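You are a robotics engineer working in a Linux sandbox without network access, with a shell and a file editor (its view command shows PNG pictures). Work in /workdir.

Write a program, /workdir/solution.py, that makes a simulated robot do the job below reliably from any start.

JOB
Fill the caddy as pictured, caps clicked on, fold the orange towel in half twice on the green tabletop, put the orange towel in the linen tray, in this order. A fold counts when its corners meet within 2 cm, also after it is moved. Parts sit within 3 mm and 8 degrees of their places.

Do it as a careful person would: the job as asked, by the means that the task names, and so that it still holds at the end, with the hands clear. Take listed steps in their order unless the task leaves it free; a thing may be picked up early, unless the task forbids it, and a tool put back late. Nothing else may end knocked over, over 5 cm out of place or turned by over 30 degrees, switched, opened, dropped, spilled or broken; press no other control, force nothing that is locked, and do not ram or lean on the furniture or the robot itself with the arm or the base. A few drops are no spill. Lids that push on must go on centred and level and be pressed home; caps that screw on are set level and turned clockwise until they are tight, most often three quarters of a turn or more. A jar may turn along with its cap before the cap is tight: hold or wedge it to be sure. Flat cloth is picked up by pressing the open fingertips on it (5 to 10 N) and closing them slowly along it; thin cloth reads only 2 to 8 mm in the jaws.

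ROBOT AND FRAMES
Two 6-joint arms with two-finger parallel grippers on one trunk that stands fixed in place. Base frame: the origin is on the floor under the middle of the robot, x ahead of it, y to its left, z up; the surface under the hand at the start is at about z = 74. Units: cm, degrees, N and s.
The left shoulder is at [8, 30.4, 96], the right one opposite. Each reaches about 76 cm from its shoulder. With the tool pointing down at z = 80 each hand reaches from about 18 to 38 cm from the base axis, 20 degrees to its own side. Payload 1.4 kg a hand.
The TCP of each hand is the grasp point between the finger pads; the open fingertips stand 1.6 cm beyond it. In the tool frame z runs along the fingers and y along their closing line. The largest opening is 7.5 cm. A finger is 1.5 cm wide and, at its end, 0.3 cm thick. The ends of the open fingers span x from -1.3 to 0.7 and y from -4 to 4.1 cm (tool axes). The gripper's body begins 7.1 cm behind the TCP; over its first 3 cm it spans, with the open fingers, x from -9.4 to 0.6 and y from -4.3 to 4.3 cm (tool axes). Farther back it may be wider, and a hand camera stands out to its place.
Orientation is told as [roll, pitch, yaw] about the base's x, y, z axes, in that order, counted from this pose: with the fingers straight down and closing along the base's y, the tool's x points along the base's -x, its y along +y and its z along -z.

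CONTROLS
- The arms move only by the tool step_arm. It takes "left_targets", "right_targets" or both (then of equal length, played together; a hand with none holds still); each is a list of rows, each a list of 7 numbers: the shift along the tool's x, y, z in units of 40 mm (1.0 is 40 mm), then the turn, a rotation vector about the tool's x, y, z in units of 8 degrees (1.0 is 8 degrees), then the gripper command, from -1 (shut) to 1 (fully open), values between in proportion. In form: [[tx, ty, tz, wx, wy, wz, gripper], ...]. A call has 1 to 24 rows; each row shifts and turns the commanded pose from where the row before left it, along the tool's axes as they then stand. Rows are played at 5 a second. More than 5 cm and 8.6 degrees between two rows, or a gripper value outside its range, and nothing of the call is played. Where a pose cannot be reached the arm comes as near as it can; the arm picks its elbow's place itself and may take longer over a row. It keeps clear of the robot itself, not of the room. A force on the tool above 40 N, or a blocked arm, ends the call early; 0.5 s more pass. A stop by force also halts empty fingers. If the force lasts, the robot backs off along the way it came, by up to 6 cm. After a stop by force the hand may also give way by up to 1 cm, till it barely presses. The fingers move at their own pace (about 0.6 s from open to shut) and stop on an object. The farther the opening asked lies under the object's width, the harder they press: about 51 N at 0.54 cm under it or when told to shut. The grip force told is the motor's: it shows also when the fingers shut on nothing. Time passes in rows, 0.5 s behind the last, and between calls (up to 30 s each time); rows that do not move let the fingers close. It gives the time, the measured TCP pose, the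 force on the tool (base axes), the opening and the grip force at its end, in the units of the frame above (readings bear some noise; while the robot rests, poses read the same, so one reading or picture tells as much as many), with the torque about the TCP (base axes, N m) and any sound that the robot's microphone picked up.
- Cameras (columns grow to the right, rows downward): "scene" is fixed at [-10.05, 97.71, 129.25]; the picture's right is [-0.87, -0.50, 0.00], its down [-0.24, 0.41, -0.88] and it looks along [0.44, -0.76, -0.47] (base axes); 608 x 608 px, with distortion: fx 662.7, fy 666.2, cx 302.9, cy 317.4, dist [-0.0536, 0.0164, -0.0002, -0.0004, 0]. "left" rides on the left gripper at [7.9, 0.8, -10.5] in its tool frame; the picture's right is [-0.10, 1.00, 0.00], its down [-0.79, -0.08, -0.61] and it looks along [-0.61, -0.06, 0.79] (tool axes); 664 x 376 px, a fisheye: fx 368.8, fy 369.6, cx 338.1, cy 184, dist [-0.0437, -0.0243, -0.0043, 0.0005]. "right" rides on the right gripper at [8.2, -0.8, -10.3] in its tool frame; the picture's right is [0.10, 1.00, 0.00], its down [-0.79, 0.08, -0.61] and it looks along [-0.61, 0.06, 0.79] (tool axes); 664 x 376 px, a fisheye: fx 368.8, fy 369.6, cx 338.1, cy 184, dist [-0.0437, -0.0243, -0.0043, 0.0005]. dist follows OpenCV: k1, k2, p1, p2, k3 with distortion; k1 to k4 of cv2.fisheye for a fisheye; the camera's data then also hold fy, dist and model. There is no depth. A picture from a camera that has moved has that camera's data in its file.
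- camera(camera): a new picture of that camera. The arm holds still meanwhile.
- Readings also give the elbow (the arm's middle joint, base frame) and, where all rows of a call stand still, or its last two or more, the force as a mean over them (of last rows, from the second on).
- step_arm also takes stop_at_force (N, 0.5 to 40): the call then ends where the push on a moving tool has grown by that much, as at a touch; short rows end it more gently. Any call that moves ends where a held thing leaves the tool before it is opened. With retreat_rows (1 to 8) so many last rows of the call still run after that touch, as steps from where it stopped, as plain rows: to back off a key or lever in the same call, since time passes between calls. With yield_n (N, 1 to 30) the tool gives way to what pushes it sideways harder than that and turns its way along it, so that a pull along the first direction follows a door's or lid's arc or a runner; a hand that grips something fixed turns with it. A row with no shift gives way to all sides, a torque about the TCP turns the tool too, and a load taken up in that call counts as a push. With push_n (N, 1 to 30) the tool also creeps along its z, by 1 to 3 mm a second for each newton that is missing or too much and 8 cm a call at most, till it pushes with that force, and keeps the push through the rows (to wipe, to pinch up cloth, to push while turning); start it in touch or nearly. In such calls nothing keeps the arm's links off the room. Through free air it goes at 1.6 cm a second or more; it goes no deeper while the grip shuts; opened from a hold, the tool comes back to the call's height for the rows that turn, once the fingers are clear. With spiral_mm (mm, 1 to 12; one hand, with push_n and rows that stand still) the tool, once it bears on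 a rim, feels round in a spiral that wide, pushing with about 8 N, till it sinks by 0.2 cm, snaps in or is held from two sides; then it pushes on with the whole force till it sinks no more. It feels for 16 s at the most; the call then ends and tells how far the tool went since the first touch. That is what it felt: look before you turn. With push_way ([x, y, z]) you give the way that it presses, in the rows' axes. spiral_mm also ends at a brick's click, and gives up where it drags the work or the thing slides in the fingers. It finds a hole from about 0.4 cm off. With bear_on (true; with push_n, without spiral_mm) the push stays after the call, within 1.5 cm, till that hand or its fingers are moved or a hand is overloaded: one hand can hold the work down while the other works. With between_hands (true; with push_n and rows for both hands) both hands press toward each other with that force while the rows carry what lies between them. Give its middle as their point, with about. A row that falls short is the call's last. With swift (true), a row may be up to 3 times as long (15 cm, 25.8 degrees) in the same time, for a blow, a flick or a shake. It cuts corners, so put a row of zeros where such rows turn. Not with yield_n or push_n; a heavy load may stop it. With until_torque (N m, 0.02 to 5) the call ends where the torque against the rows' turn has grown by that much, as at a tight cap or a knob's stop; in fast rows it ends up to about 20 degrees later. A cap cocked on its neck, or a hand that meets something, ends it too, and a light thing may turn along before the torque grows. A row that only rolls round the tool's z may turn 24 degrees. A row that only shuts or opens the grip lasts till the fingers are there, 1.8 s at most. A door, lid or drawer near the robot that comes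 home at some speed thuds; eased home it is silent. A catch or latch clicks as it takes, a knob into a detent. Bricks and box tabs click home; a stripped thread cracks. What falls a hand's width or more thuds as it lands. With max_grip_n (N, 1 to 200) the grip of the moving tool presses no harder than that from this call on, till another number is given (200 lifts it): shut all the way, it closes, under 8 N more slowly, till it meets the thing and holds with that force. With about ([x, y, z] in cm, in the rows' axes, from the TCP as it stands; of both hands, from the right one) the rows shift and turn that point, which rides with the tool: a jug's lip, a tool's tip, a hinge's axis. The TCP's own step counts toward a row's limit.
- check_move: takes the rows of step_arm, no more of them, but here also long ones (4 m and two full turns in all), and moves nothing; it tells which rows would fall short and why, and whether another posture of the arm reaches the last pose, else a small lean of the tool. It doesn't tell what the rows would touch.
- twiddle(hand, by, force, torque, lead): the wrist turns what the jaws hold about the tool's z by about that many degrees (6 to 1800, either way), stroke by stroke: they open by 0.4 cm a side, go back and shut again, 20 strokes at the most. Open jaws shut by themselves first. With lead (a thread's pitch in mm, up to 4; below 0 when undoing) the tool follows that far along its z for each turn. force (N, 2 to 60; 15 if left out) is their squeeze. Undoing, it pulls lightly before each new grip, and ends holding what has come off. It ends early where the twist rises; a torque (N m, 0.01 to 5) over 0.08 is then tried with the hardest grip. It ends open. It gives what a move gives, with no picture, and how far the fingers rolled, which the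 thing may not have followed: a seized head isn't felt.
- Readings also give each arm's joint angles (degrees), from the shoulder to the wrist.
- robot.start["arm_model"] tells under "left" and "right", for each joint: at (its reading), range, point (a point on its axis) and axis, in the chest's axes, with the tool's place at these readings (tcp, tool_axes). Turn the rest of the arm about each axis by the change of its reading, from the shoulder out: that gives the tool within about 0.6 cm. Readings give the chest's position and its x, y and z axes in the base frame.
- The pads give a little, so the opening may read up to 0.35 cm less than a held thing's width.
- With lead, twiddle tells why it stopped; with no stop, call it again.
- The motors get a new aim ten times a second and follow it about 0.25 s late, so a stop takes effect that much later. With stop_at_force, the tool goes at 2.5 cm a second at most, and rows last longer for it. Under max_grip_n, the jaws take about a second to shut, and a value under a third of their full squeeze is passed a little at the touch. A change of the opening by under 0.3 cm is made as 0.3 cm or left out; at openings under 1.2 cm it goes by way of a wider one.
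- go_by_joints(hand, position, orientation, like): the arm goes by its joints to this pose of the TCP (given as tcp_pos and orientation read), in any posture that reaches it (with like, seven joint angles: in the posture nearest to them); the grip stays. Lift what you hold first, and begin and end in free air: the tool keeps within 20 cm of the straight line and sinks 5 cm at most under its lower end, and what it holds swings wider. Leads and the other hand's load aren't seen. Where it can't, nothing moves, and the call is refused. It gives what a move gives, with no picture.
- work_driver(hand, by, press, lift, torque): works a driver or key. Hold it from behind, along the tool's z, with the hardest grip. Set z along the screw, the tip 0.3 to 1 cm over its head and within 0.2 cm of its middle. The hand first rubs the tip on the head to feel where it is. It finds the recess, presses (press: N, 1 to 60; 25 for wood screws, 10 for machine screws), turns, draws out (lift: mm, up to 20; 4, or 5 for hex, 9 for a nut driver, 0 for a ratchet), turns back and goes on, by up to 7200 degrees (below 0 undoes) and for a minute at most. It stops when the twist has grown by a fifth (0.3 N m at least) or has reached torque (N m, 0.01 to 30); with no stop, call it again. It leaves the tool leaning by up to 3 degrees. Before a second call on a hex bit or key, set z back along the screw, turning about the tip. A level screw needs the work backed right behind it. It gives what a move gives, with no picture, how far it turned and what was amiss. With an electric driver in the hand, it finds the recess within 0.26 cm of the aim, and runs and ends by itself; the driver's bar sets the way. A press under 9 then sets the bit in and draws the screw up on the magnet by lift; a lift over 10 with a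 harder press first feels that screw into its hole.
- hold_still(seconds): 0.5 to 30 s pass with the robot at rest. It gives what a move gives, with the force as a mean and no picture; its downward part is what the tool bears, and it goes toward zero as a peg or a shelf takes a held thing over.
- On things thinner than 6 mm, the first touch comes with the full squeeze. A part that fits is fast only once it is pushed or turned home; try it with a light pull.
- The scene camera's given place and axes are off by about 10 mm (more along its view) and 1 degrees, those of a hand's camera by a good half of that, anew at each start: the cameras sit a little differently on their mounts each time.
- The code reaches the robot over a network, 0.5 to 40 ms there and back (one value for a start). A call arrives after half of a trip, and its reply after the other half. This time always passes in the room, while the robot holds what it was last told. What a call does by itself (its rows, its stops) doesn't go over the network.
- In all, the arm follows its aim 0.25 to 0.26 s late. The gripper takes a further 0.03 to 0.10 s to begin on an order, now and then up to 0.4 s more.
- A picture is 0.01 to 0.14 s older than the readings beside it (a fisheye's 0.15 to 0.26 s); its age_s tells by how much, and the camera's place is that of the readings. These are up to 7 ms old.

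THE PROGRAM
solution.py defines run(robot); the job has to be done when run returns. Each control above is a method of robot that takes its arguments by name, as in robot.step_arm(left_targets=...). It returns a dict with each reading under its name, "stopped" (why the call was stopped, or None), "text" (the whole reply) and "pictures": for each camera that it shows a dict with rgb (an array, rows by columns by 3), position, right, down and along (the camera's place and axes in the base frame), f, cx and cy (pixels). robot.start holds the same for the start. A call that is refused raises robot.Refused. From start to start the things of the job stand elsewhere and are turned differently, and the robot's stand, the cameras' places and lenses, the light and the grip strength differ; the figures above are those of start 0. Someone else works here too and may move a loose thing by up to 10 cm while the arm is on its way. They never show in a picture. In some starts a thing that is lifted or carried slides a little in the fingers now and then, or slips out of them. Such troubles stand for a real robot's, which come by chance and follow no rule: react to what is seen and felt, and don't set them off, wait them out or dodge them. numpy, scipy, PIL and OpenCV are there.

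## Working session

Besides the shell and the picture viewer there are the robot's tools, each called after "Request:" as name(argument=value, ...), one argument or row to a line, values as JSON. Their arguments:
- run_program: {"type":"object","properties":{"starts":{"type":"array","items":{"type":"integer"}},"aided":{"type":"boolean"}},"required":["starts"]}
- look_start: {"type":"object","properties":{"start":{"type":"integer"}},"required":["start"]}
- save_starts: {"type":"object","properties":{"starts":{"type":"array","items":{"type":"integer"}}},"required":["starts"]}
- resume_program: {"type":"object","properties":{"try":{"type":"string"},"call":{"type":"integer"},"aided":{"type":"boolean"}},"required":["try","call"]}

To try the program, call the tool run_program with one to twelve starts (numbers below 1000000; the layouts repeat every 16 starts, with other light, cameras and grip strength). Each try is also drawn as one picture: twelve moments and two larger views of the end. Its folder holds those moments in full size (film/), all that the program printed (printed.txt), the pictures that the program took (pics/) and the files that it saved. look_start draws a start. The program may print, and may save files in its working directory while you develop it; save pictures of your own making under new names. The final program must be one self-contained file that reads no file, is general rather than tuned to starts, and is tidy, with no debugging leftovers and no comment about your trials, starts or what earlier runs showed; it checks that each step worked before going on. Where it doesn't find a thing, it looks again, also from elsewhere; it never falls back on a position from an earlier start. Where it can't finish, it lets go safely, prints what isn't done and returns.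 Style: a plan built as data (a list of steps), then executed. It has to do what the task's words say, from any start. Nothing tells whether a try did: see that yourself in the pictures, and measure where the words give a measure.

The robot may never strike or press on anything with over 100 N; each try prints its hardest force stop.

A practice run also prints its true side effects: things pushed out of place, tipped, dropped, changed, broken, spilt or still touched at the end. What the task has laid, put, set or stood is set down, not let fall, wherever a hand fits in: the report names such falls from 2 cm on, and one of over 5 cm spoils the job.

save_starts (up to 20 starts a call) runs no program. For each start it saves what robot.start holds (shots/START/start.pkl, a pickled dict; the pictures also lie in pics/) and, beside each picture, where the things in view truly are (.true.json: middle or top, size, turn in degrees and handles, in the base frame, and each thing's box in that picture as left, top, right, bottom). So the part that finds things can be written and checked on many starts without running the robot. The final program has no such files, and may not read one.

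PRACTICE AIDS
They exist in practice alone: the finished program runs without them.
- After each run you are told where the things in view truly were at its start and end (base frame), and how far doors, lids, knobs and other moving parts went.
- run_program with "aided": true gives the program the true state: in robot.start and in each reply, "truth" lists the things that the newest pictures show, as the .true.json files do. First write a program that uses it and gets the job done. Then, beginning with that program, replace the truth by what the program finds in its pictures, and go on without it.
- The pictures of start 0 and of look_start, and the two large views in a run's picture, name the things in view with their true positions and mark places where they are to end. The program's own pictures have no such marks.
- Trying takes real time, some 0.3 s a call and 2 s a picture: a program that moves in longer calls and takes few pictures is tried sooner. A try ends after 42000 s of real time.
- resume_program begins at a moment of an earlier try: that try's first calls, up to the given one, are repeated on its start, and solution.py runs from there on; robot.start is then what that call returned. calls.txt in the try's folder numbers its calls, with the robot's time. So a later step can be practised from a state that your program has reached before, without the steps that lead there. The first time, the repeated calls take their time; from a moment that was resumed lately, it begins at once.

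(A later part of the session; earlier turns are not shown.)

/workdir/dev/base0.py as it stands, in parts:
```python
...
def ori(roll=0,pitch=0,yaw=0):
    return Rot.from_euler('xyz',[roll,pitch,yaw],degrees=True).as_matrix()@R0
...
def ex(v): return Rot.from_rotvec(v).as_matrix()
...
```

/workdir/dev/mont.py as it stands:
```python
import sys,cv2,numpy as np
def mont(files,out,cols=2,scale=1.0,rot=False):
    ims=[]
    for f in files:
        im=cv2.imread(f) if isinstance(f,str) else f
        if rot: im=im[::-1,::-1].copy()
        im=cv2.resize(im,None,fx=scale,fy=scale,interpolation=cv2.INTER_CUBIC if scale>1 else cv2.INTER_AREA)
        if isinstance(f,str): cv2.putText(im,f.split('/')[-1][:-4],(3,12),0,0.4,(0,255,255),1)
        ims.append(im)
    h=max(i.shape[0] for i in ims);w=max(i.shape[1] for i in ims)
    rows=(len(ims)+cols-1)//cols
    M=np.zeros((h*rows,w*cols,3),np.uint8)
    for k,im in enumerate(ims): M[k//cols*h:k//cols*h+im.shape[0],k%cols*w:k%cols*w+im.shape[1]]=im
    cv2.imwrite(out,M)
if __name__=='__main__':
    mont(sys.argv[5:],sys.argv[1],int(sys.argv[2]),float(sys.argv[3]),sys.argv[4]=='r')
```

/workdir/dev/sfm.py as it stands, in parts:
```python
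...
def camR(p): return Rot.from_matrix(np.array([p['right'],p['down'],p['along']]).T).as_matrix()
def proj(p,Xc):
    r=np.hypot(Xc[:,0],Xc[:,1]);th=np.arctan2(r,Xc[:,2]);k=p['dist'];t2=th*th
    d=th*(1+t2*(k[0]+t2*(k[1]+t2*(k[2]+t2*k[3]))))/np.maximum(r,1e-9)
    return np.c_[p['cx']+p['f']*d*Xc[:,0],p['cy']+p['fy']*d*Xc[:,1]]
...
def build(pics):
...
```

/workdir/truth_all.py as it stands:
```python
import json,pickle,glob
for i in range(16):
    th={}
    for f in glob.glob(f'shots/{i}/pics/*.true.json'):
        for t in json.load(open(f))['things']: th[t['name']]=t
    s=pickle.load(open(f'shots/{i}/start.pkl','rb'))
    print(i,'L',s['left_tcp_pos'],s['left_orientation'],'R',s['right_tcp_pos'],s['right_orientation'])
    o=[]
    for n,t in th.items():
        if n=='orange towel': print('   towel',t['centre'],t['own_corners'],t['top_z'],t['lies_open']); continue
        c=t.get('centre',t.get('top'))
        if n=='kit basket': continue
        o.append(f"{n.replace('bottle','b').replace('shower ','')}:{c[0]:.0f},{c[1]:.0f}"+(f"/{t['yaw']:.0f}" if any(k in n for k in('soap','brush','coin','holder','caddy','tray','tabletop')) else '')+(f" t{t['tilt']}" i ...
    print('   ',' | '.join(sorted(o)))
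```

View /workdir/v/a.png

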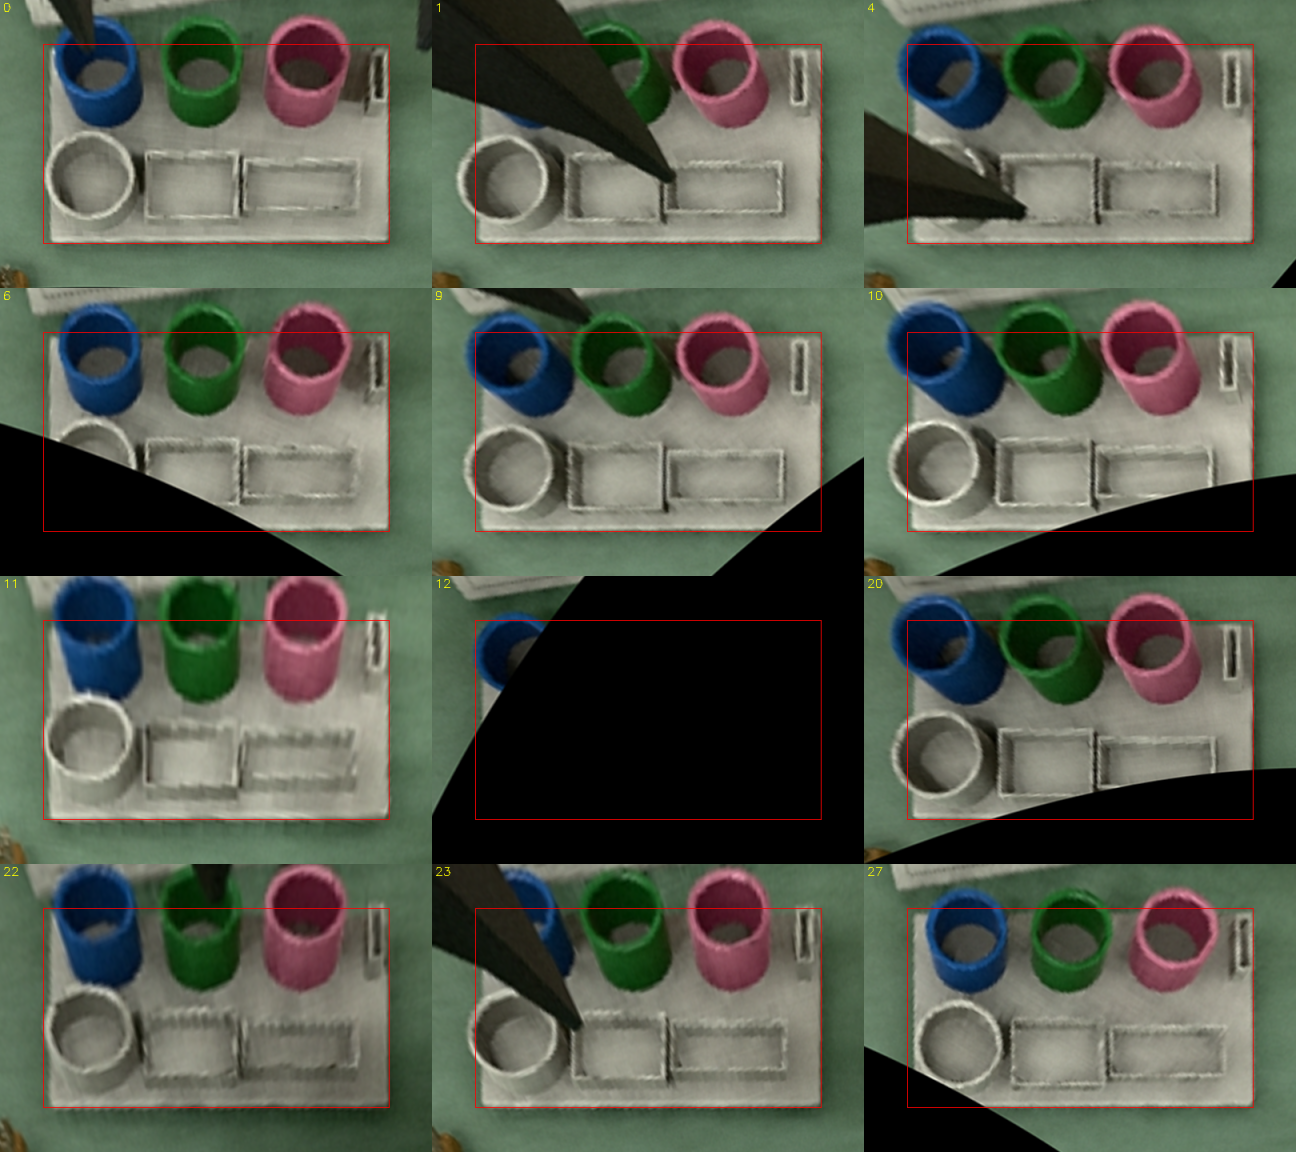

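```bash
cd /workdir; cat > dev/a3.py <<'E'
import sys,json; sys.path.insert(0,'dev')
from sfm import *
import itertools
C=np.array(list(itertools.product([-.5,.5],repeat=3)))
a=np.linspace(0,2*np.pi,24,endpoint=False);CY=np.vstack([np.c_[np.cos(a)/2,np.sin(a)/2,np.full(24,z)] for z in(-.5,.5)])
for i in range(16):
    s=pickle.load(open(f'shots/{i}/start.pkl','rb'))
    for h in('left','right'):
        p=s['pictures'][h];Rt=ori(*s[h+'_orientation']);pt=np.array(s[h+'_tcp_pos'])
        th=[t for t in json.load(open(f'shots/{i}/pics/000_{h}.true.json'))['things'] if 'size' in t and 'box' in t and len(t['size'])==3 and any(k in t['name'] for k in('cap','soap','holder','brush','mug'))]
        def res(x,cyl):
            R=ex(x[3:])@camR(p);t0=p['position']+x[:3];o=[]
            for t in th:
                P=((CY if cyl and ('cap' in t['name'] or 'mug' in t['name']) else C)*t['size'])@ex([0,0,np.radians(t['yaw'])]).T+t['centre']
                u=proj(p,(P-t0)@R);o+=list(np.r_[u.min(0),u.max(0)]-t['box'])
            return np.r_[o,x[:3]*0.5,x[3:]*10]
        if len(th)<3: continue
        r=min((least_squares(res,np.zeros(6),args=(c,),loss='soft_l1') for c in(0,1)),key=lambda r:r.cost)
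        print(i,h[0],len(th),'mount',Rt.T@(p['position']-pt),(Rt.T@p['along']),'err',r.x[:3],np.degrees(r.x[3:]),'rms %.1f'%np.sqrt(np.mean(r.fun**2)))
E
python3 dev/a3.py
```

```text
0 l 7 mount [  7.79   0.87 -10.36] [-0.61 -0.06  0.79] err [-0.08 -1.95  1.85] [-0.67  2.87  4.74] rms 1.4
0 r 7 mount [  8.17  -0.76 -10.29] [-0.61  0.06  0.79] err [ 1.86 -0.49  0.2 ] [1.61 4.02 5.84] rms 1.1
1 l 7 mount [  7.79   0.87 -10.36] [-0.61 -0.06  0.79] err [ 0.32 -0.42 -0.13] [ 1.9  -0.48 -1.78] rms 1.8
1 r 6 mount [  7.95  -0.74 -10.48] [-0.61  0.06  0.79] err [-0.93  0.83 -0.88] [ 1.14 -3.48 -2.81] rms 3.2
2 l 7 mount [  7.79   0.86 -10.36] [-0.61 -0.06  0.79] err [-1.04  0.98  0.04] [-0.23 -2.21 -0.74] rms 2.1
2 r 7 mount [  7.92  -0.77 -10.48] [-0.61  0.06  0.79] err [-1.85 -0.06 -0.24] [-0.1  -4.86  1.65] rms 1.7
3 l 7 mount [  7.87   0.88 -10.3 ] [-0.61 -0.06  0.79] err [-2.17  1.29 -1.27] [-3.51 -7.59  2.04] rms 6.1
3 r 7 mount [  7.95  -0.72 -10.47] [-0.61  0.06  0.79] err [ 0.5   0.42 -0.72] [-0.21  0.42 -1.82] rms 2.7
4 l 7 mount [  7.8    0.88 -10.36] [-0.61 -0.06  0.79] err [-2.02 -0.71 -1.6 ] [-0.03 -3.32  0.22] rms 4.1
4 r 7 mount [  7.93  -0.75 -10.48] [-0.61  0.06  0.79] err [-0.52 -0.53  0.49] [-1.22 -0.14  2.02] rms 1.9
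5 l 7 mount [  7.77   0.88 -10.37] [-0.61 -0.06  0.79] err [-1.48  1.16 -1.97] [ 2.07 -4.97  5.34] rms 1.3
5 r 7 mount [  7.93  -0.73 -10.49] [-0.61  0.06  0.79] err [ 0.94  0.86 -2.11] [-3.38 -0.35 -1.31] rms 4.0
6 l 7 mount [  7.81   0.87 -10.39] [-0.61 -0.06  0.79] err [-0.07 -0.1   0.72] [0.78 0.34 1.89] rms 1.2
6 r 7 mount [ 7.49 -0.72 -9.9 ] [-0.61  0.06  0.79] err [-0.84 -1.12  1.17] [-1.63  0.61  2.23] rms 1.9
7 l 7 mount [  7.8    0.87 -10.37] [-0.61 -0.06  0.79] err [-1.13 -0.96 -0.24] [ 2.   -0.84  2.15] rms 4.8
7 r 7 mount [  7.93  -0.74 -10.49] [-0.61  0.06  0.79] err [ 0.85 -0.71 -0.89] [-2.62  1.83 -0.92] rms 1.5
8 l 7 mount [  7.79   0.89 -10.36] [-0.61 -0.06  0.79] err [-1.42  1.3  -0.31] [-0.68 -2.52 -1.73] rms 2.6
8 r 7 mount [  7.96  -0.75 -10.5 ] [-0.61  0.06  0.79] err [-0.98  0.59 -0.64] [ 0.8  -3.58  0.42] rms 2.8
9 l 7 mount [  7.82   0.87 -10.39] [-0.61 -0.06  0.79] err [-1.15 -0.1  -0.83] [-2.54 -3.96  0.66] rms 1.4
9 r 5 mount [  7.91  -0.74 -10.49] [-0.61  0.06  0.79] err [ 0.13  0.82 -0.69] [-2.94 -0.55 -1.97] rms 2.0
10 l 7 mount [  7.82   0.86 -10.38] [-0.61 -0.06  0.79] err [ 1.49 -0.57  1.65] [-0.16  5.21 -2.16] rms 7.2
10 r 7 mount [  7.92  -0.75 -10.5 ] [-0.61  0.06  0.79] err [ 0.17  0.69 -0.03] [-1.25  1.61 -6.83] rms 1.2
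11 l 7 mount [  7.76   0.86 -10.38] [-0.61 -0.06  0.79] err [-0.46  0.07  0.83] [ 1.39  2.45 -2.5 ] rms 4.5
11 r 5 mount [  7.91  -0.74 -10.49] [-0.61  0.06  0.79] err [ 0.16 -0.29 -0.12] [-2.45 -0.36  0.44] rms 3.4
12 l 7 mount [  7.78   0.86 -10.37] [-0.61 -0.06  0.79] err [-1.61 -0.07 -2.12] [-1.19 -6.29 -0.58] rms 4.5
12 r 7 mount [  7.91  -0.78 -10.48] [-0.61  0.06  0.79] err [-0.28  0.02 -1.4 ] [-0.28 -1.62 -2.25] rms 2.6
13 l 7 mount [  7.79   0.88 -10.35] [-0.61 -0.06  0.79] err [-1.65  0.13 -0.15] [ 0.4  -3.63 -0.49] rms 1.5
13 r 7 mount [  7.92  -0.74 -10.5 ] [-0.61  0.06  0.79] err [-0.75  1.01  2.54] [-2.3   1.6  -7.25] rms 1.8
14 l 7 mount [  7.82   0.87 -10.36] [-0.61 -0.06  0.79] err [ 0.79 -1.94 -0.76] [3.25 1.19 2.58] rms 4.9
14 r 7 mount [  7.94  -0.77 -10.47] [-0.61  0.06  0.79] err [ 0.35  1.03 -0.25] [ 1.04  1.32 -1.26] rms 1.7
15 l 6 mount [  7.81   0.86 -10.37] [-0.61 -0.06  0.79] err [-1.55  1.43 -0.37] [-1.5  -1.05  0.16] rms 1.0
15 r 7 mount [  7.95  -0.77 -10.48] [-0.61  0.06  0.79] err [-0.17  0.35 -0.09] [ 0.03 -1.1   5.38] rms 1.0
```

```bash
cd /workdir; python3 dev/mont.py v/a.png 3 0.7 r $(for i in 1 2 3 4 5 6 7 8 9 10 11 12 14 15; do echo shots/$i/pics/000_left.png; done) shots/9/pics/000_right.png
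```

```text
(no output)
```

View /workdir/v/a.png

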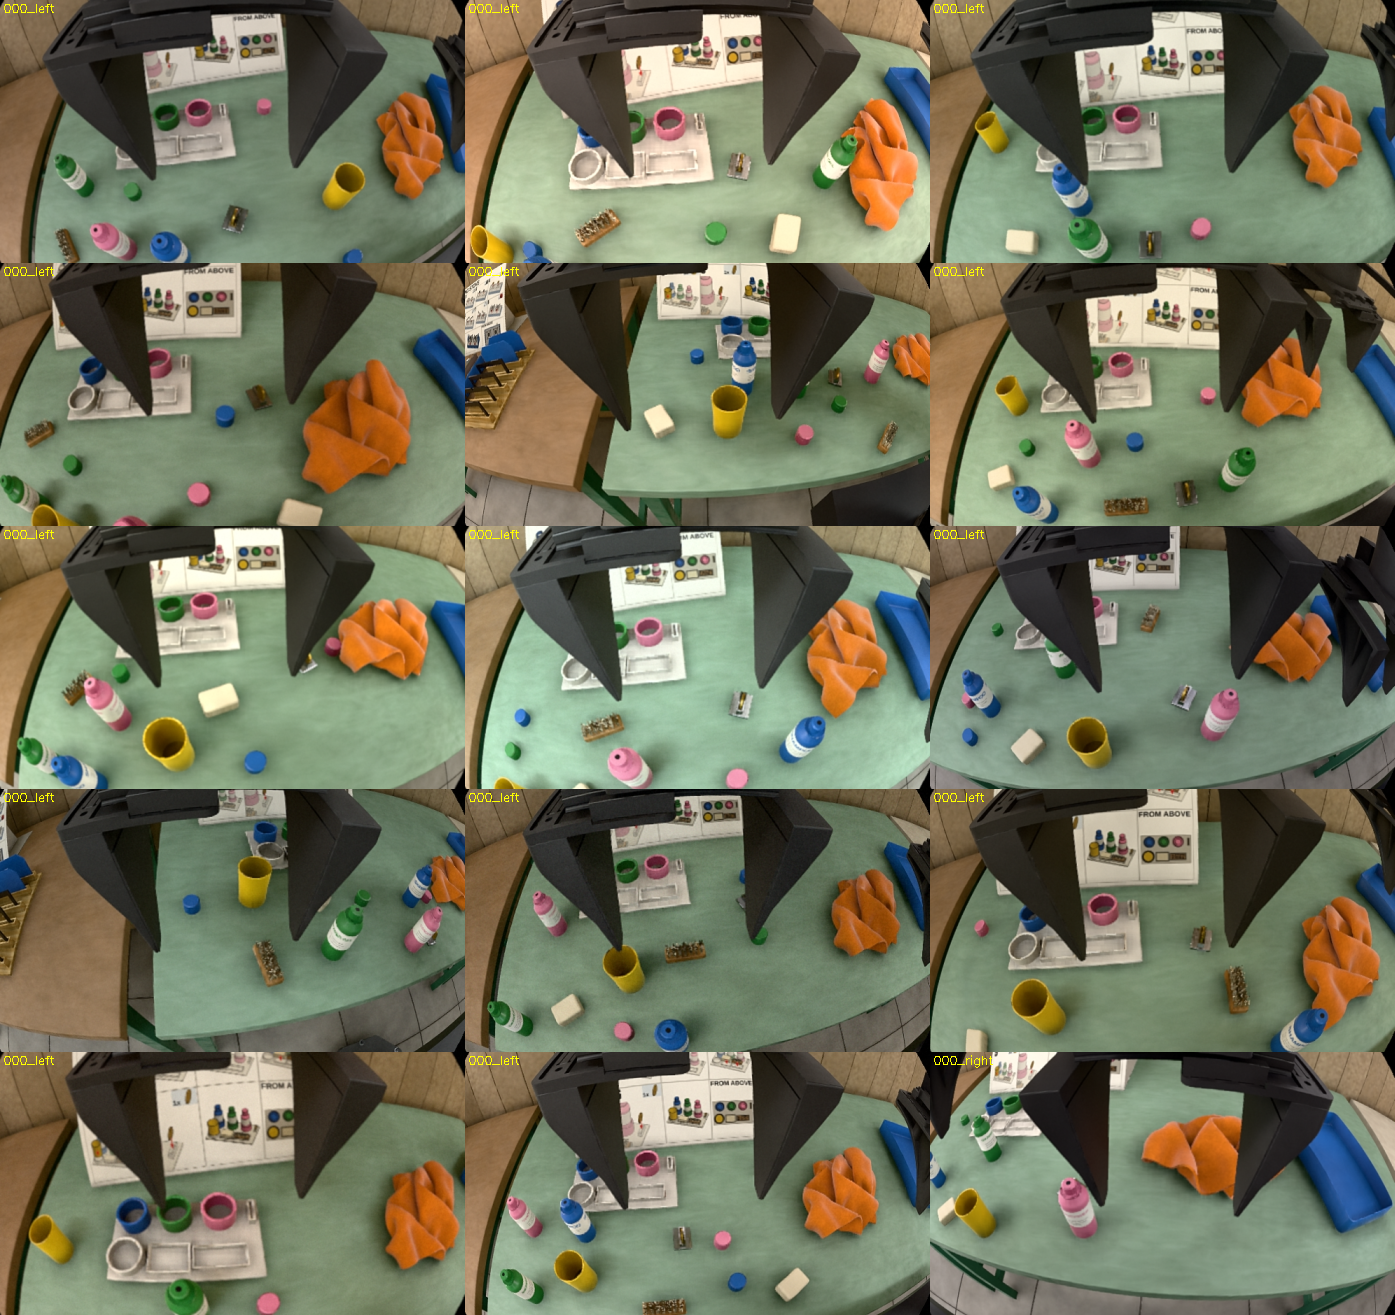

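```bash
mkdir -p /workdir/src && cd /workdir
cat > src/10_geometry.py <<'E'
import math

import cv2
import numpy as np
from scipy import ndimage
from scipy.spatial.transform import Rotation

TABLE_Z = 74.0
UP = np.array([0.0, 0.0, 1.0])
HANDS = ("left", "right")
TOOL_DOWN = np.diag([-1.0, 1.0, -1.0])


class Trouble(Exception):
    """A step did not work out."""


# ---------------------------------------------------------------- geometry

def vec(*values):
    return np.array(values, float)


def unit(v):
    return v / np.maximum(np.linalg.norm(v, axis=-1, keepdims=True), 1e-9)


def norm(v):
    return float(np.linalg.norm(v))


def rot(rotvec):
    return cv2.Rodrigues(np.asarray(rotvec, float))[0]


def rotvec(R):
    return Rotation.from_matrix(R).as_rotvec()


def wrap(angle, period=360.0):
    return (angle + period / 2) % period - period / 2


def bearing(v):
    return math.degrees(math.atan2(v[1], v[0]))


def heading(degrees):
    return vec(math.cos(math.radians(degrees)), math.sin(math.radians(degrees)), 0.0)


def turn_z(degrees):
    return rot(UP * math.radians(degrees))


def tool_axes(roll=0.0, pitch=0.0, yaw=0.0):
    return Rotation.from_euler("xyz", [roll, pitch, yaw], degrees=True).as_matrix() @ TOOL_DOWN


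def tool_angles(R):
    return Rotation.from_matrix(R @ TOOL_DOWN.T).as_euler("xyz", degrees=True)


def pose(position=(0, 0, 0), R=None):
    T = np.eye(4)
    T[:3, 3] = position
    if R is not None:
        T[:3, :3] = R
    return T


def inverse(T):
    return pose(-T[:3, :3].T @ T[:3, 3], T[:3, :3].T)


def apply(T, points):
    return np.asarray(points, float) @ T[:3, :3].T + T[:3, 3]


def shifted(T, shift):
    return pose(T[:3, 3] + shift, T[:3, :3])


def nudged(T, step):
    """T after a shift and a turn about its origin, both in the outer frame."""
    return pose(T[:3, 3] + step[:3], rot(step[3:]) @ T[:3, :3])


def difference(A, B):
    """The step that takes pose B to pose A."""
    return np.r_[A[:3, 3] - B[:3, 3], rotvec(A[:3, :3] @ B[:3, :3].T)]


def blend(A, B, share):
    return nudged(A, share * difference(B, A))


def tilt_of(T):
    return math.degrees(math.acos(np.clip(T[2, 2], -1, 1)))


E
cat > src/20_arm.py <<'E'
# ---------------------------------------------------------------- arms

class Kinematics:
    """One arm's joints as the robot describes them."""

    JOINTS = [0, 1, 3, 4, 5, 6]

    def __init__(self, model, chest):
        self.zero = np.array(model["at"])[self.JOINTS]
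        self.limits = np.array(model["range"])[self.JOINTS]
        self.points = np.array(model["point"])[self.JOINTS] + chest
        self.axes = unit(np.array(model["axis"])[self.JOINTS])
        self.tool = pose(np.array(model["tcp"]) + chest, Rotation.from_matrix(np.array(model["tool_axes"]).T).as_matrix())

    def chain(self, q):
        """The tool's pose, and each joint's point and axis."""
        R, t = np.eye(3), np.zeros(3)
        points, axes = np.empty((6, 3)), np.empty((6, 3))
        for i in range(6):
            points[i], axes[i] = R @ self.points[i] + t, R @ self.axes[i]
            R = R @ rot(self.axes[i] * math.radians(q[i] - self.zero[i]))
            t = points[i] - R @ self.points[i]
        return pose(t, R) @ self.tool, points, axes

    def forward(self, q):
        return self.chain(q)[0]

    def solve(self, T, near, margin=1.0):
        """Joint angles for a tool pose, or None where it is out of reach."""
        low, high = self.limits[:, 0] + margin, self.limits[:, 1] - margin
        low[2] = max(low[2], 8 + 2 * margin)
        q = np.clip(np.array(near, float), low, high)
        for _ in range(40):
            now, points, axes = self.chain(q)
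            miss = np.r_[T[:3, 3] - now[:3, 3], 20 * cv2.Rodrigues(T[:3, :3] @ now[:3, :3].T)[0].ravel()]
            if norm(miss) < 0.004:
                return q
            J = np.vstack([np.cross(axes, now[:3, 3] - points).T, 20 * axes.T])
            step = np.degrees(np.linalg.solve(J.T @ J + 0.3 * np.eye(6), J.T @ miss))
            moved = np.clip(q + step * min(1.0, 25 / np.abs(step).max()), low, high)
            if np.abs(moved - q).max() < 1e-3:
                break
            q = moved
        return None

E
cat > dev/rig0.py <<'E'
import time,pickle
np.set_printoptions(suppress=True,linewidth=200,precision=2)
class Rig0:
    def __init__(s,robot):
        s.r=robot;s.last=robot.start;s.log=[]
        import os
        if 'arm_model' in robot.start: am=robot.start['arm_model']
        s.am=am
        s.k={h:Kinematics(am[h],vec(0,0,96)) for h in HANDS}
        s.cmd={h:s.pose(h) for h in HANDS}
        s.grip={h:(1.0 if s.last[h+'_width']>0.9 else -1.0) for h in HANDS}
    def q(s,h): return np.array(s.last[h+'_joint angles'])[Kinematics.JOINTS]
    def pose(s,h): return pose(s.last[h+'_tcp_pos'],tool_axes(*s.last[h+'_orientation']))
    def sync(s,h,T=None):
        T=s.cmd[h] if T is None else T
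        s.last=s.r.go_by_joints(hand=h,position=T[:3,3].tolist(),orientation=tool_angles(T[:3,:3]).tolist());s.cmd[h]=T
    def go(s,g=None,step=3.0,turn=6.0,hold=0,joints=False,quiet=False,**kw):
        tg={h:kw.pop(h) for h in HANDS if h in kw}
        tg={h:(T if isinstance(T,np.ndarray) and T.shape==(4,4) else pose(T[:3],tool_axes(*T[3:]) if len(T)>3 else s.cmd[h][:3,:3])) for h,T in tg.items()}
        n=1
        for h,T in tg.items():
            d=difference(T,s.cmd[h]);n=max(n,math.ceil(norm(d[:3])/step),math.ceil(np.degrees(norm(d[3:]))/turn))
        rows={};paths={}
        for h,T in tg.items():
            q=s.q(h);P=[s.cmd[h]]
            if joints:
                qa=s.k[h].solve(s.cmd[h],q,0);qb=s.k[h].solve(T,q)
                if qb is None: raise Trouble(f'unreachable {h} {T[:3,3]}')
                P+=[s.k[h].forward(qa+(qb-qa)*(i+1)/n) for i in range(n)]
            else:
              for i in range(n):
                P.append(blend(s.cmd[h],T,(i+1)/n));q=s.k[h].solve(P[-1],q,0.3)
                if q is None: raise Trouble(f'unreachable {h} {P[-1][:3,3]} {tool_angles(P[-1][:3,:3])}')
            P+=[T]*hold
            g0=s.grip[h];g1=g0 if g is None else g
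            gs=np.r_[np.linspace(g0,g1,n+1)[1:],[g1]*hold]
            rows[h]=[[*map(float,(inverse(a)@b)[:3,3]/4),*map(float,np.degrees(rotvec(a[:3,:3].T@b[:3,:3]))/8),float(x)] for a,b,x in zip(P,P[1:],gs)]
            s.grip[h]=g1;paths[h]=P
        t=time.time()
        for i in range(0,n+hold,24):
            s.last=s.r.step_arm(**{h+'_targets':r[i:i+24] for h,r in rows.items()},**kw)
            if s.last['stopped']: break
        for h,T in tg.items():
            now=s.pose(h)
            if s.last['stopped']:
                a=paths[h][0];d=T[:3,3]-a[:3,3];f=np.clip((now[:3,3]-a[:3,3])@d/max(d@d,1e-9),0,1);s.cmd[h]=blend(a,T,f)
            else: s.cmd[h]=T
            e=difference(now,s.cmd[h])
            if not quiet: print(f"t={s.last['t']} {h[0]}",now[:3,3],'err',e[:3],'F',s.last[h+'_force'],'w',s.last[h+'_width'],f'rt{time.time()-t:.1f}',(s.last['stopped'] or '')[:70],s.last.get('sound',''))
        return s.last
    def pic(s,c):
        r=s.r.camera(camera=c);r['read']={a:v for a,v in s.last.items() if a not in('pictures','truth')};r['cam']=c;s.log.append(r);return r
    def truth(s,name):
        for r in [s.last]+s.log[::-1]+[s.r.start]:
            for t in r.get('truth',[]):
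                if t['name']==name: return t
    def towel(s):
        t=s.pic('scene');t=[x for x in t['truth'] if x['name']=='orange towel']
        if t: print('   towel',t[0]['own_corners'],t[0]['top_z'],t[0]['lies_open']);return np.array(t[0]['own_corners'])
    def save(s): pickle.dump((s.am,s.log),open('log.pkl','wb'))
def run(robot):
    b=Rig0(robot)
    try: experiment(b,robot)
    except Trouble as e: print('TROUBLE',e)
    finally: b.save()
E
cat > dev/e4.py <<'E'
def experiment(b,robot):
    b.go(right=[28,-32,100,0,-15,30],left=[33,5,92,0,0,-50],joints=True)
    b.go(left=[34.3,1.0,79,0,0,-55],g=0.1,hold=3);b.pic('left')
    b.go(left=[34.3,1.0,74],step=0.5,stop_at_force=6)
    z=b.cmd['left']
    r=robot.step_arm(left_targets=[[0,0,0,0,0,0,g] for g in np.linspace(0,-1,8)]+[[0,0,0,0,0,0,-1]]*2,push_n=7);b.last=r;print(r['left_tcp_pos'],r['left_width'])
    b.grip['left']=-1
    b.pic('left');b.towel()
    b.go(left=[34.3,1,88]);b.sync('left');b.pic('left');b.pic('right');b.towel()
    b.go(right=[24,-36,103,0,-35,50],left=[38,-3,105,0,-30,-45]);b.pic('right');b.towel()
    b.go(left=[40,-5,120,0,-60,-45]);b.pic('right');b.towel()
    b.go(left=[42,-7,135,0,-85,-45]);b.pic('right');b.pic('left');b.towel()
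    for i in range(4):
        b.go(left=[42,-7,135],hold=3);b.towel()
E
cat src/10*.py src/20*.py dev/rig0.py dev/e4.py > solution.py
```

```text
(no output)
```

Request:
run_program(
  starts=[0],
  aided=true,
)

```text
start 0: the program ran to its end; ended at 22 s after 18 calls; force stops 0; side effects: kit towel is still touched; picture: runs/006_start0/film.png
truly, at the start (base frame, cm): shampoo bottle middle [19.2, 56.8, 79.1], turned -134.0 degrees; shower gel bottle middle [36.9, 20.3, 79.1], turned 151.0 degrees; conditioner bottle middle [21.8, 31.2, 79.1], turned 36.0 degrees; tooth mug middle [19.0, 41.0, 77.5], turned -3.0 degrees; guest soap middle [34.1, 50.4, 75.1], turned -88.0 degrees; small nail brush middle [27.1, 49.6, 75.2], turned 32.0 degrees; shower coin middle [28.3, 24.3, 75.8], turned -100.0 degrees; blue bottle cap middle [29.1, 12.2, 75.0], turned 49.0 degrees; green bottle cap middle [44.3, 18.5, 75.0], turned 83.0 degrees; pink bottle cap middle [27.5, 37.0, 75.0], turned 96.0 degrees; orange towel middle [40.3, -12.3, 76.0], its own corners [[39.9, -6.4, 74.2], [48.2, -20.5, 74.3], [40.5, -25.2, 75.0], [33.3, 2.5, 74.3]], 26% lying open; green tabletop top [47.0, -1.0, 74.0], turned 90.0 degrees; kit basket top [37.0, -36.2, 74.4], turned -98.0 degrees; linen tray middle [37.0, -36.2, 76.2], turned -98.0 degrees; token holder middle [28.5, 24.2, 74.7], turned -100.0 degrees; shower caddy middle [45.0, 36.5, 75.7], turned -90.0 degrees
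truly, at the end (base frame, cm): shampoo bottle middle [19.2, 56.8, 79.1], turned -134.0 degrees; shower gel bottle middle [36.9, 20.3, 79.1], turned 151.0 degrees; conditioner bottle middle [21.8, 31.2, 79.1], turned 36.0 degrees; tooth mug middle [19.0, 41.0, 77.5], turned -3.0 degrees; guest soap middle [34.1, 50.4, 75.1], turned -88.0 degrees; small nail brush middle [27.1, 49.6, 75.2], turned 32.0 degrees; shower coin middle [28.3, 24.3, 75.8], turned -100.0 degrees; blue bottle cap middle [29.1, 12.2, 75.0], turned 49.0 degrees; green bottle cap middle [44.3, 18.5, 75.0], turned 83.0 degrees; pink bottle cap middle [27.5, 37.0, 75.0], turned 96.0 degrees; orange towel middle [43.2, -8.0, 94.6], its own corners [[40.2, -6.4, 97.4], [44.5, -21.1, 74.3], [32.4, -1.5, 75.8], [40.7, -4.3, 114.1]], 19% lying open; green tabletop top [47.0, -1.0, 74.0], turned 90.0 degrees; kit basket top [37.0, -36.2, 74.4], turned -98.0 degrees; linen tray middle [37.0, -36.2, 76.2], turned -98.0 degrees
t=3.0 l [32.7   5.12 92.24] err [-0.3   0.12  0.24] F [-0.2, 1.1, -0.4] w 7.51 rt1.8  
t=3.0 r [ 28.1  -32.03 100.02] err [ 0.1  -0.03  0.02] F [3.9, 1.1, 4.1] w 7.51 rt1.8  
t=5.1 l [34.47  1.05 79.46] err [0.17 0.05 0.46] F [-3.0, 4.3, 0.3] w 4.11 rt1.3  
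t=7.6 l [34.6   0.77 75.99] err [ 0.3  -0.23  0.  ] F [0.2, -1.0, 0.3] w 4.11 rt5.5 stopped in row 10 (left hand): the force on the tool changed by as muc 
[34.6, 0.58, 75.68] 0.44
   towel [[39.9, -6.4, 74.2], [48.2, -20.5, 74.3], [40.5, -25.2, 75.0], [33.8, 3.7, 74.2]] 79.9 0.26
t=17.5 l [34.31  1.02 84.33] err [ 0.01  0.02 -3.67] F [-0.4, 1.6, -1.8] w 0.44 rt7.4  
   towel [[40.1, -5.9, 74.3], [48.2, -20.5, 74.3], [40.6, -25.2, 75.1], [33.4, 4.1, 85.4]] 88.3 0.25
t=20.1 l [ 37.69  -2.83 103.93] err [-0.31  0.17 -1.07] F [1.8, -0.5, -1.4] w 0.44 rt6.5  
t=20.1 r [ 23.78 -35.88 102.7 ] err [-0.22  0.12 -0.3 ] F [0.3, 3.2, -3.8] w 7.51 rt6.5  
   towel [[36.6, -6.3, 82.4], [48.2, -20.5, 74.3], [40.0, -24.6, 75.1], [37.3, -0.9, 100.7]] 104.4 0.25
t=21.8 l [ 40.03  -4.98 118.17] err [ 0.03  0.02 -1.83] F [-2.8, 3.5, -6.0] w 0.44 rt6.1  
   towel [[40.1, -6.4, 97.4], [44.5, -21.1, 74.3], [32.1, -1.3, 75.9], [40.7, -4.3, 114.1]] 119.2 0.19
TROUBLE unreachable left [ 41.67  -6.67 132.5 ] [  0.   -80.83 -45.  ]
```

```bash
cd /workdir; P=runs/006_start0/pics; ls $P/*.png | xargs -n1 basename | tr '\n' ' '; python3 dev/mont.py v/a.png 2 0.9 r $(ls $P/*.png | grep -v scene | sed -n 3,12p); python3 dev/mont.py v/b.png 2 0.9 n $(ls $P/*scene.png | tail -2)
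```

```text
000_left.png 000_right.png 000_scene.png 004_left.png 008_left.png 009_scene.png 012_left.png 013_right.png 014_scene.png 016_right.png 017_scene.png 019_right.png 020_scene.png 
```

View /workdir/v/a.png

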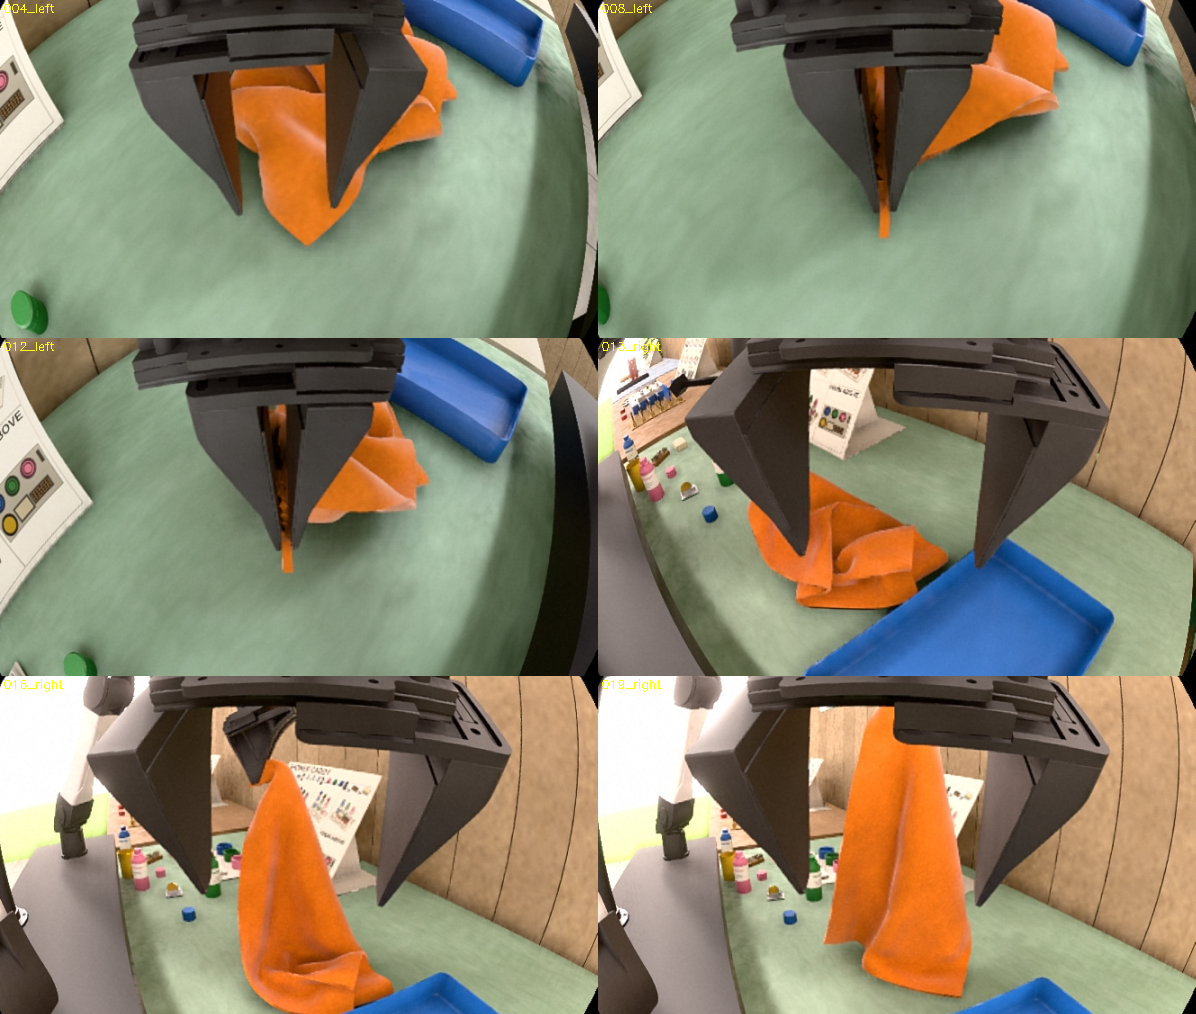

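View /workdir/v/b.png

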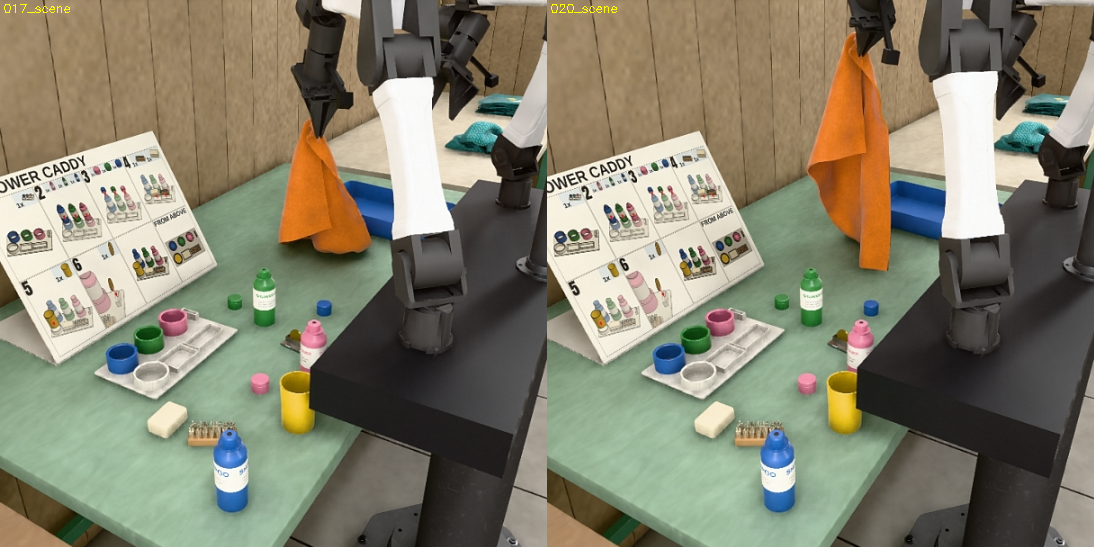

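```bash
cd /workdir
cat > dev/e5.py <<'E'
def experiment(b,robot):
    b.go(right=[28,-32,100,0,-15,30],left=[33,25,95,0,0,0],joints=True)
    def look(*T,**k):
        b.go(left=list(T),hold=3,quiet=True,**k);b.pic('left')
    # caddy close-ups
    b.go(left=[50,30,92,0,0,0])
    for T in [(52,30,86,0,0,0),(52,31,80,0,0,0),(52,37,80,0,0,0),(52,42,80,0,0,0),(51,40,80,0,0,-40),(53,33,80,0,0,40),(58,28,81,0,-15,0),(59,27,79,0,-20,30),(60,31,82,0,-20,0),(60,38,82,0,-20,0),(60,43,82,0,-20,0),(56,36,81,0,-25,0),(57,26,79,0,-15,60)]:
        look(*T)
    for i in range(6):
        r=robot.step_arm(left_targets=[[0,0,0,0,0,0,1]]);print(r['left_tcp_pos'],r['left_joint angles'])
    b.go(left=[52,26,92,0,-10,0],joints=True)
    def grab(x,y,z,pitch,yaw,g=1.0,back=8):
        b.go(left=[x,y,93,0,pitch,yaw],joints=True,quiet=True,g=g)
        look(x,y,z+6,0,pitch,yaw);look(x,y,z+2,0,pitch,yaw);look(x,y,z,0,pitch,yaw)
        b.go(left=[x,y,z],g=-1,hold=4,max_grip_n=20);b.pic('left')
        look(x,y,z+6,0,pitch,yaw);b.go(left=[x,y,z-0.2],hold=2,quiet=True);b.go(left=[x,y,z-0.2],g=g,hold=3,quiet=True);b.go(left=[x,y,93],quiet=True)
    grab(47.1,9.5,80.5,-22,-20)
    grab(38.3,24.5,77.4,-10,33,g=0.0)
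    grab(37.2,33.3,75.9,-10,-16)
    grab(36.3,10.5,79.5,-15,-20)
    grab(29.9,29.5,75.9,-15,0,g=0.5)
    grab(45.2,51.9,75.9,0,-83+0,g=0.5) if 0 else None
    b.go(left=[45,45,93,0,-10,30],joints=True,g=1)
    look(47,52,82,0,-10,60);look(46,53,79,0,-15,70)
    b.go(left=[47,50,93]);
    look(39,51,88,0,-25,10);look(39,59,88,0,-25,30)
E
cat src/10*.py src/20*.py dev/rig0.py dev/e5.py > solution.py
```

```text
(no output)
```

Request:
run_program(
  starts=[13],
  aided=true,
)

```text
start 13: the program ran to its end; ended at 140 s after 115 calls; force stops 0; side effects: none; picture: runs/007_start13/film.png
truly, at the start (base frame, cm): shampoo bottle middle [37.0, 59.0, 79.1], turned 76.0 degrees; shower gel bottle middle [47.1, 9.5, 79.1], turned -134.0 degrees; conditioner bottle middle [37.0, 51.1, 79.1], turned -163.0 degrees; tooth mug middle [36.3, 10.5, 77.5], turned -70.0 degrees; guest soap middle [37.2, 33.3, 75.1], turned -106.0 degrees; small nail brush middle [45.2, 51.9, 75.2], turned -83.0 degrees; shower coin middle [38.3, 24.5, 75.8], turned -57.0 degrees; blue bottle cap middle [26.8, 36.3, 75.0], turned -127.0 degrees; green bottle cap middle [29.9, 29.5, 75.0], turned 172.0 degrees; pink bottle cap middle [33.9, 45.2, 75.0], turned -31.0 degrees; orange towel middle [49.5, -11.0, 76.0], its own corners [[45.7, -6.5, 74.2], [60.5, -13.2, 74.3], [57.0, -21.7, 74.6], [37.1, -4.6, 74.3]], 26% lying open; green tabletop top [57.0, -1.0, 74.0], turned 90.0 degrees; kit basket top [43.4, -33.0, 74.4], turned -92.0 degrees; token holder middle [38.5, 24.6, 74.7], turned -57.0 degrees; shower caddy middle [55.0, 36.5, 75.7], turned -90.0 degrees; linen tray middle [43.4, -33.0, 76.2], turned -92.0 degrees
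truly, at the end (base frame, cm): shampoo bottle middle [37.0, 59.0, 79.1], turned 76.0 degrees; shower gel bottle middle [47.0, 9.5, 79.1], turned -134.0 degrees; conditioner bottle middle [37.0, 51.1, 79.1], turned -163.0 degrees; tooth mug middle [36.5, 10.2, 77.5], turned -71.0 degrees; guest soap middle [37.3, 33.2, 75.1], turned -106.0 degrees; small nail brush middle [45.2, 51.9, 75.2], turned -83.0 degrees; shower coin middle [37.9, 24.9, 76.1], turned -57.0 degrees; blue bottle cap middle [26.8, 36.3, 75.0], turned -127.0 degrees; green bottle cap middle [30.1, 29.5, 75.0], turned 172.0 degrees; pink bottle cap middle [33.9, 45.2, 75.0], turned -31.0 degrees; orange towel middle [49.5, -11.0, 76.0], its own corners [[45.7, -6.5, 74.2], [60.5, -13.2, 74.3], [57.0, -21.7, 74.6], [37.1, -4.6, 74.3]], 26% lying open; green tabletop top [57.0, -1.0, 74.0], turned 90.0 degrees; kit basket top [43.4, -33.0, 74.4], turned -92.0 degrees; linen tray middle [43.4, -33.0, 76.2], turned -92.0 degrees; shower caddy middle [55.0, 36.5, 75.7], turned -90.0 degrees; token holder middle [38.3, 24.4, 74.7], turned -57.0 degrees
t=2.6 l [32.63 25.31 95.03] err [-0.37  0.31  0.03] F [-5.7, 2.7, -2.2] w 7.5 rt1.6  
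t=2.6 r [ 27.98 -32.04 100.01] err [-0.02 -0.04  0.01] F [3.4, 1.5, 3.2] w 7.5 rt1.6  
t=4.4 l [49.94 29.84 92.35] err [-0.06 -0.16  0.35] F [-14.3, -1.3, -3.3] w 7.5 rt1.1  
[57.14, 26.05, 79.48] [4.4, 62.1, 0.0, 51.6, 59.1, 103.2, 63.3]
[57.14, 26.05, 79.48] [4.4, 62.1, 0.0, 51.6, 59.1, 103.2, 63.3]
[57.14, 26.05, 79.48] [4.4, 62.1, 0.0, 51.6, 59.1, 103.2, 63.3]
[57.14, 26.05, 79.48] [4.4, 62.1, 0.0, 51.6, 59.1, 103.2, 63.3]
[57.14, 26.05, 79.48] [4.4, 62.1, 0.0, 51.6, 59.1, 103.2, 63.3]
[57.14, 26.05, 79.48] [4.4, 62.1, 0.0, 51.6, 59.1, 103.2, 63.3]
t=40.8 l [52.12 26.2  91.21] err [ 0.12  0.2  -0.79] F [10.2, -0.5, 2.2] w 7.5 rt1.7  
t=51.4 l [47.21  9.41 80.89] err [ 0.11 -0.09  0.39] F [-2.0, 1.4, 0.0] w 3.64 rt3.0  
t=68.7 l [38.55 24.31 77.73] err [ 0.25 -0.19  0.33] F [0.7, -1.1, 0.8] w 0.15 rt3.0  
t=86.5 l [37.32 33.21 76.08] err [ 0.12 -0.09  0.18] F [-1.8, -0.3, 1.5] w 4.96 rt2.4  
t=103.2 l [36.42 10.32 79.88] err [ 0.12 -0.18  0.38] F [0.0, -0.7, 2.1] w 4.74 rt2.8  
t=120.4 l [30.03 29.52 76.14] err [0.13 0.02 0.24] F [0.3, 0.3, 1.7] w 2.62 rt2.6  
t=129.4 l [44.81 44.69 93.21] err [-0.19 -0.31  0.21] F [-9.7, -3.8, -3.7] w 7.31 rt1.4  
t=134.7 l [46.81 50.05 91.94] err [-0.19  0.05 -1.06] F [1.8, 1.7, -2.8] w 7.31 rt1.0
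```

```bash
cd /workdir; P=runs/007_start13/pics; ls $P/*left.png | wc -l; python3 dev/mont.py v/a.png 2 1 r $(ls $P/*left.png | sed -n '3,6p;8,9p;11p;14p'); python3 dev/mont.py v/b.png 2 1 r $(ls $P/*left.png | sed -n '17,19p;21,24p;28p')
```

```text
43
```

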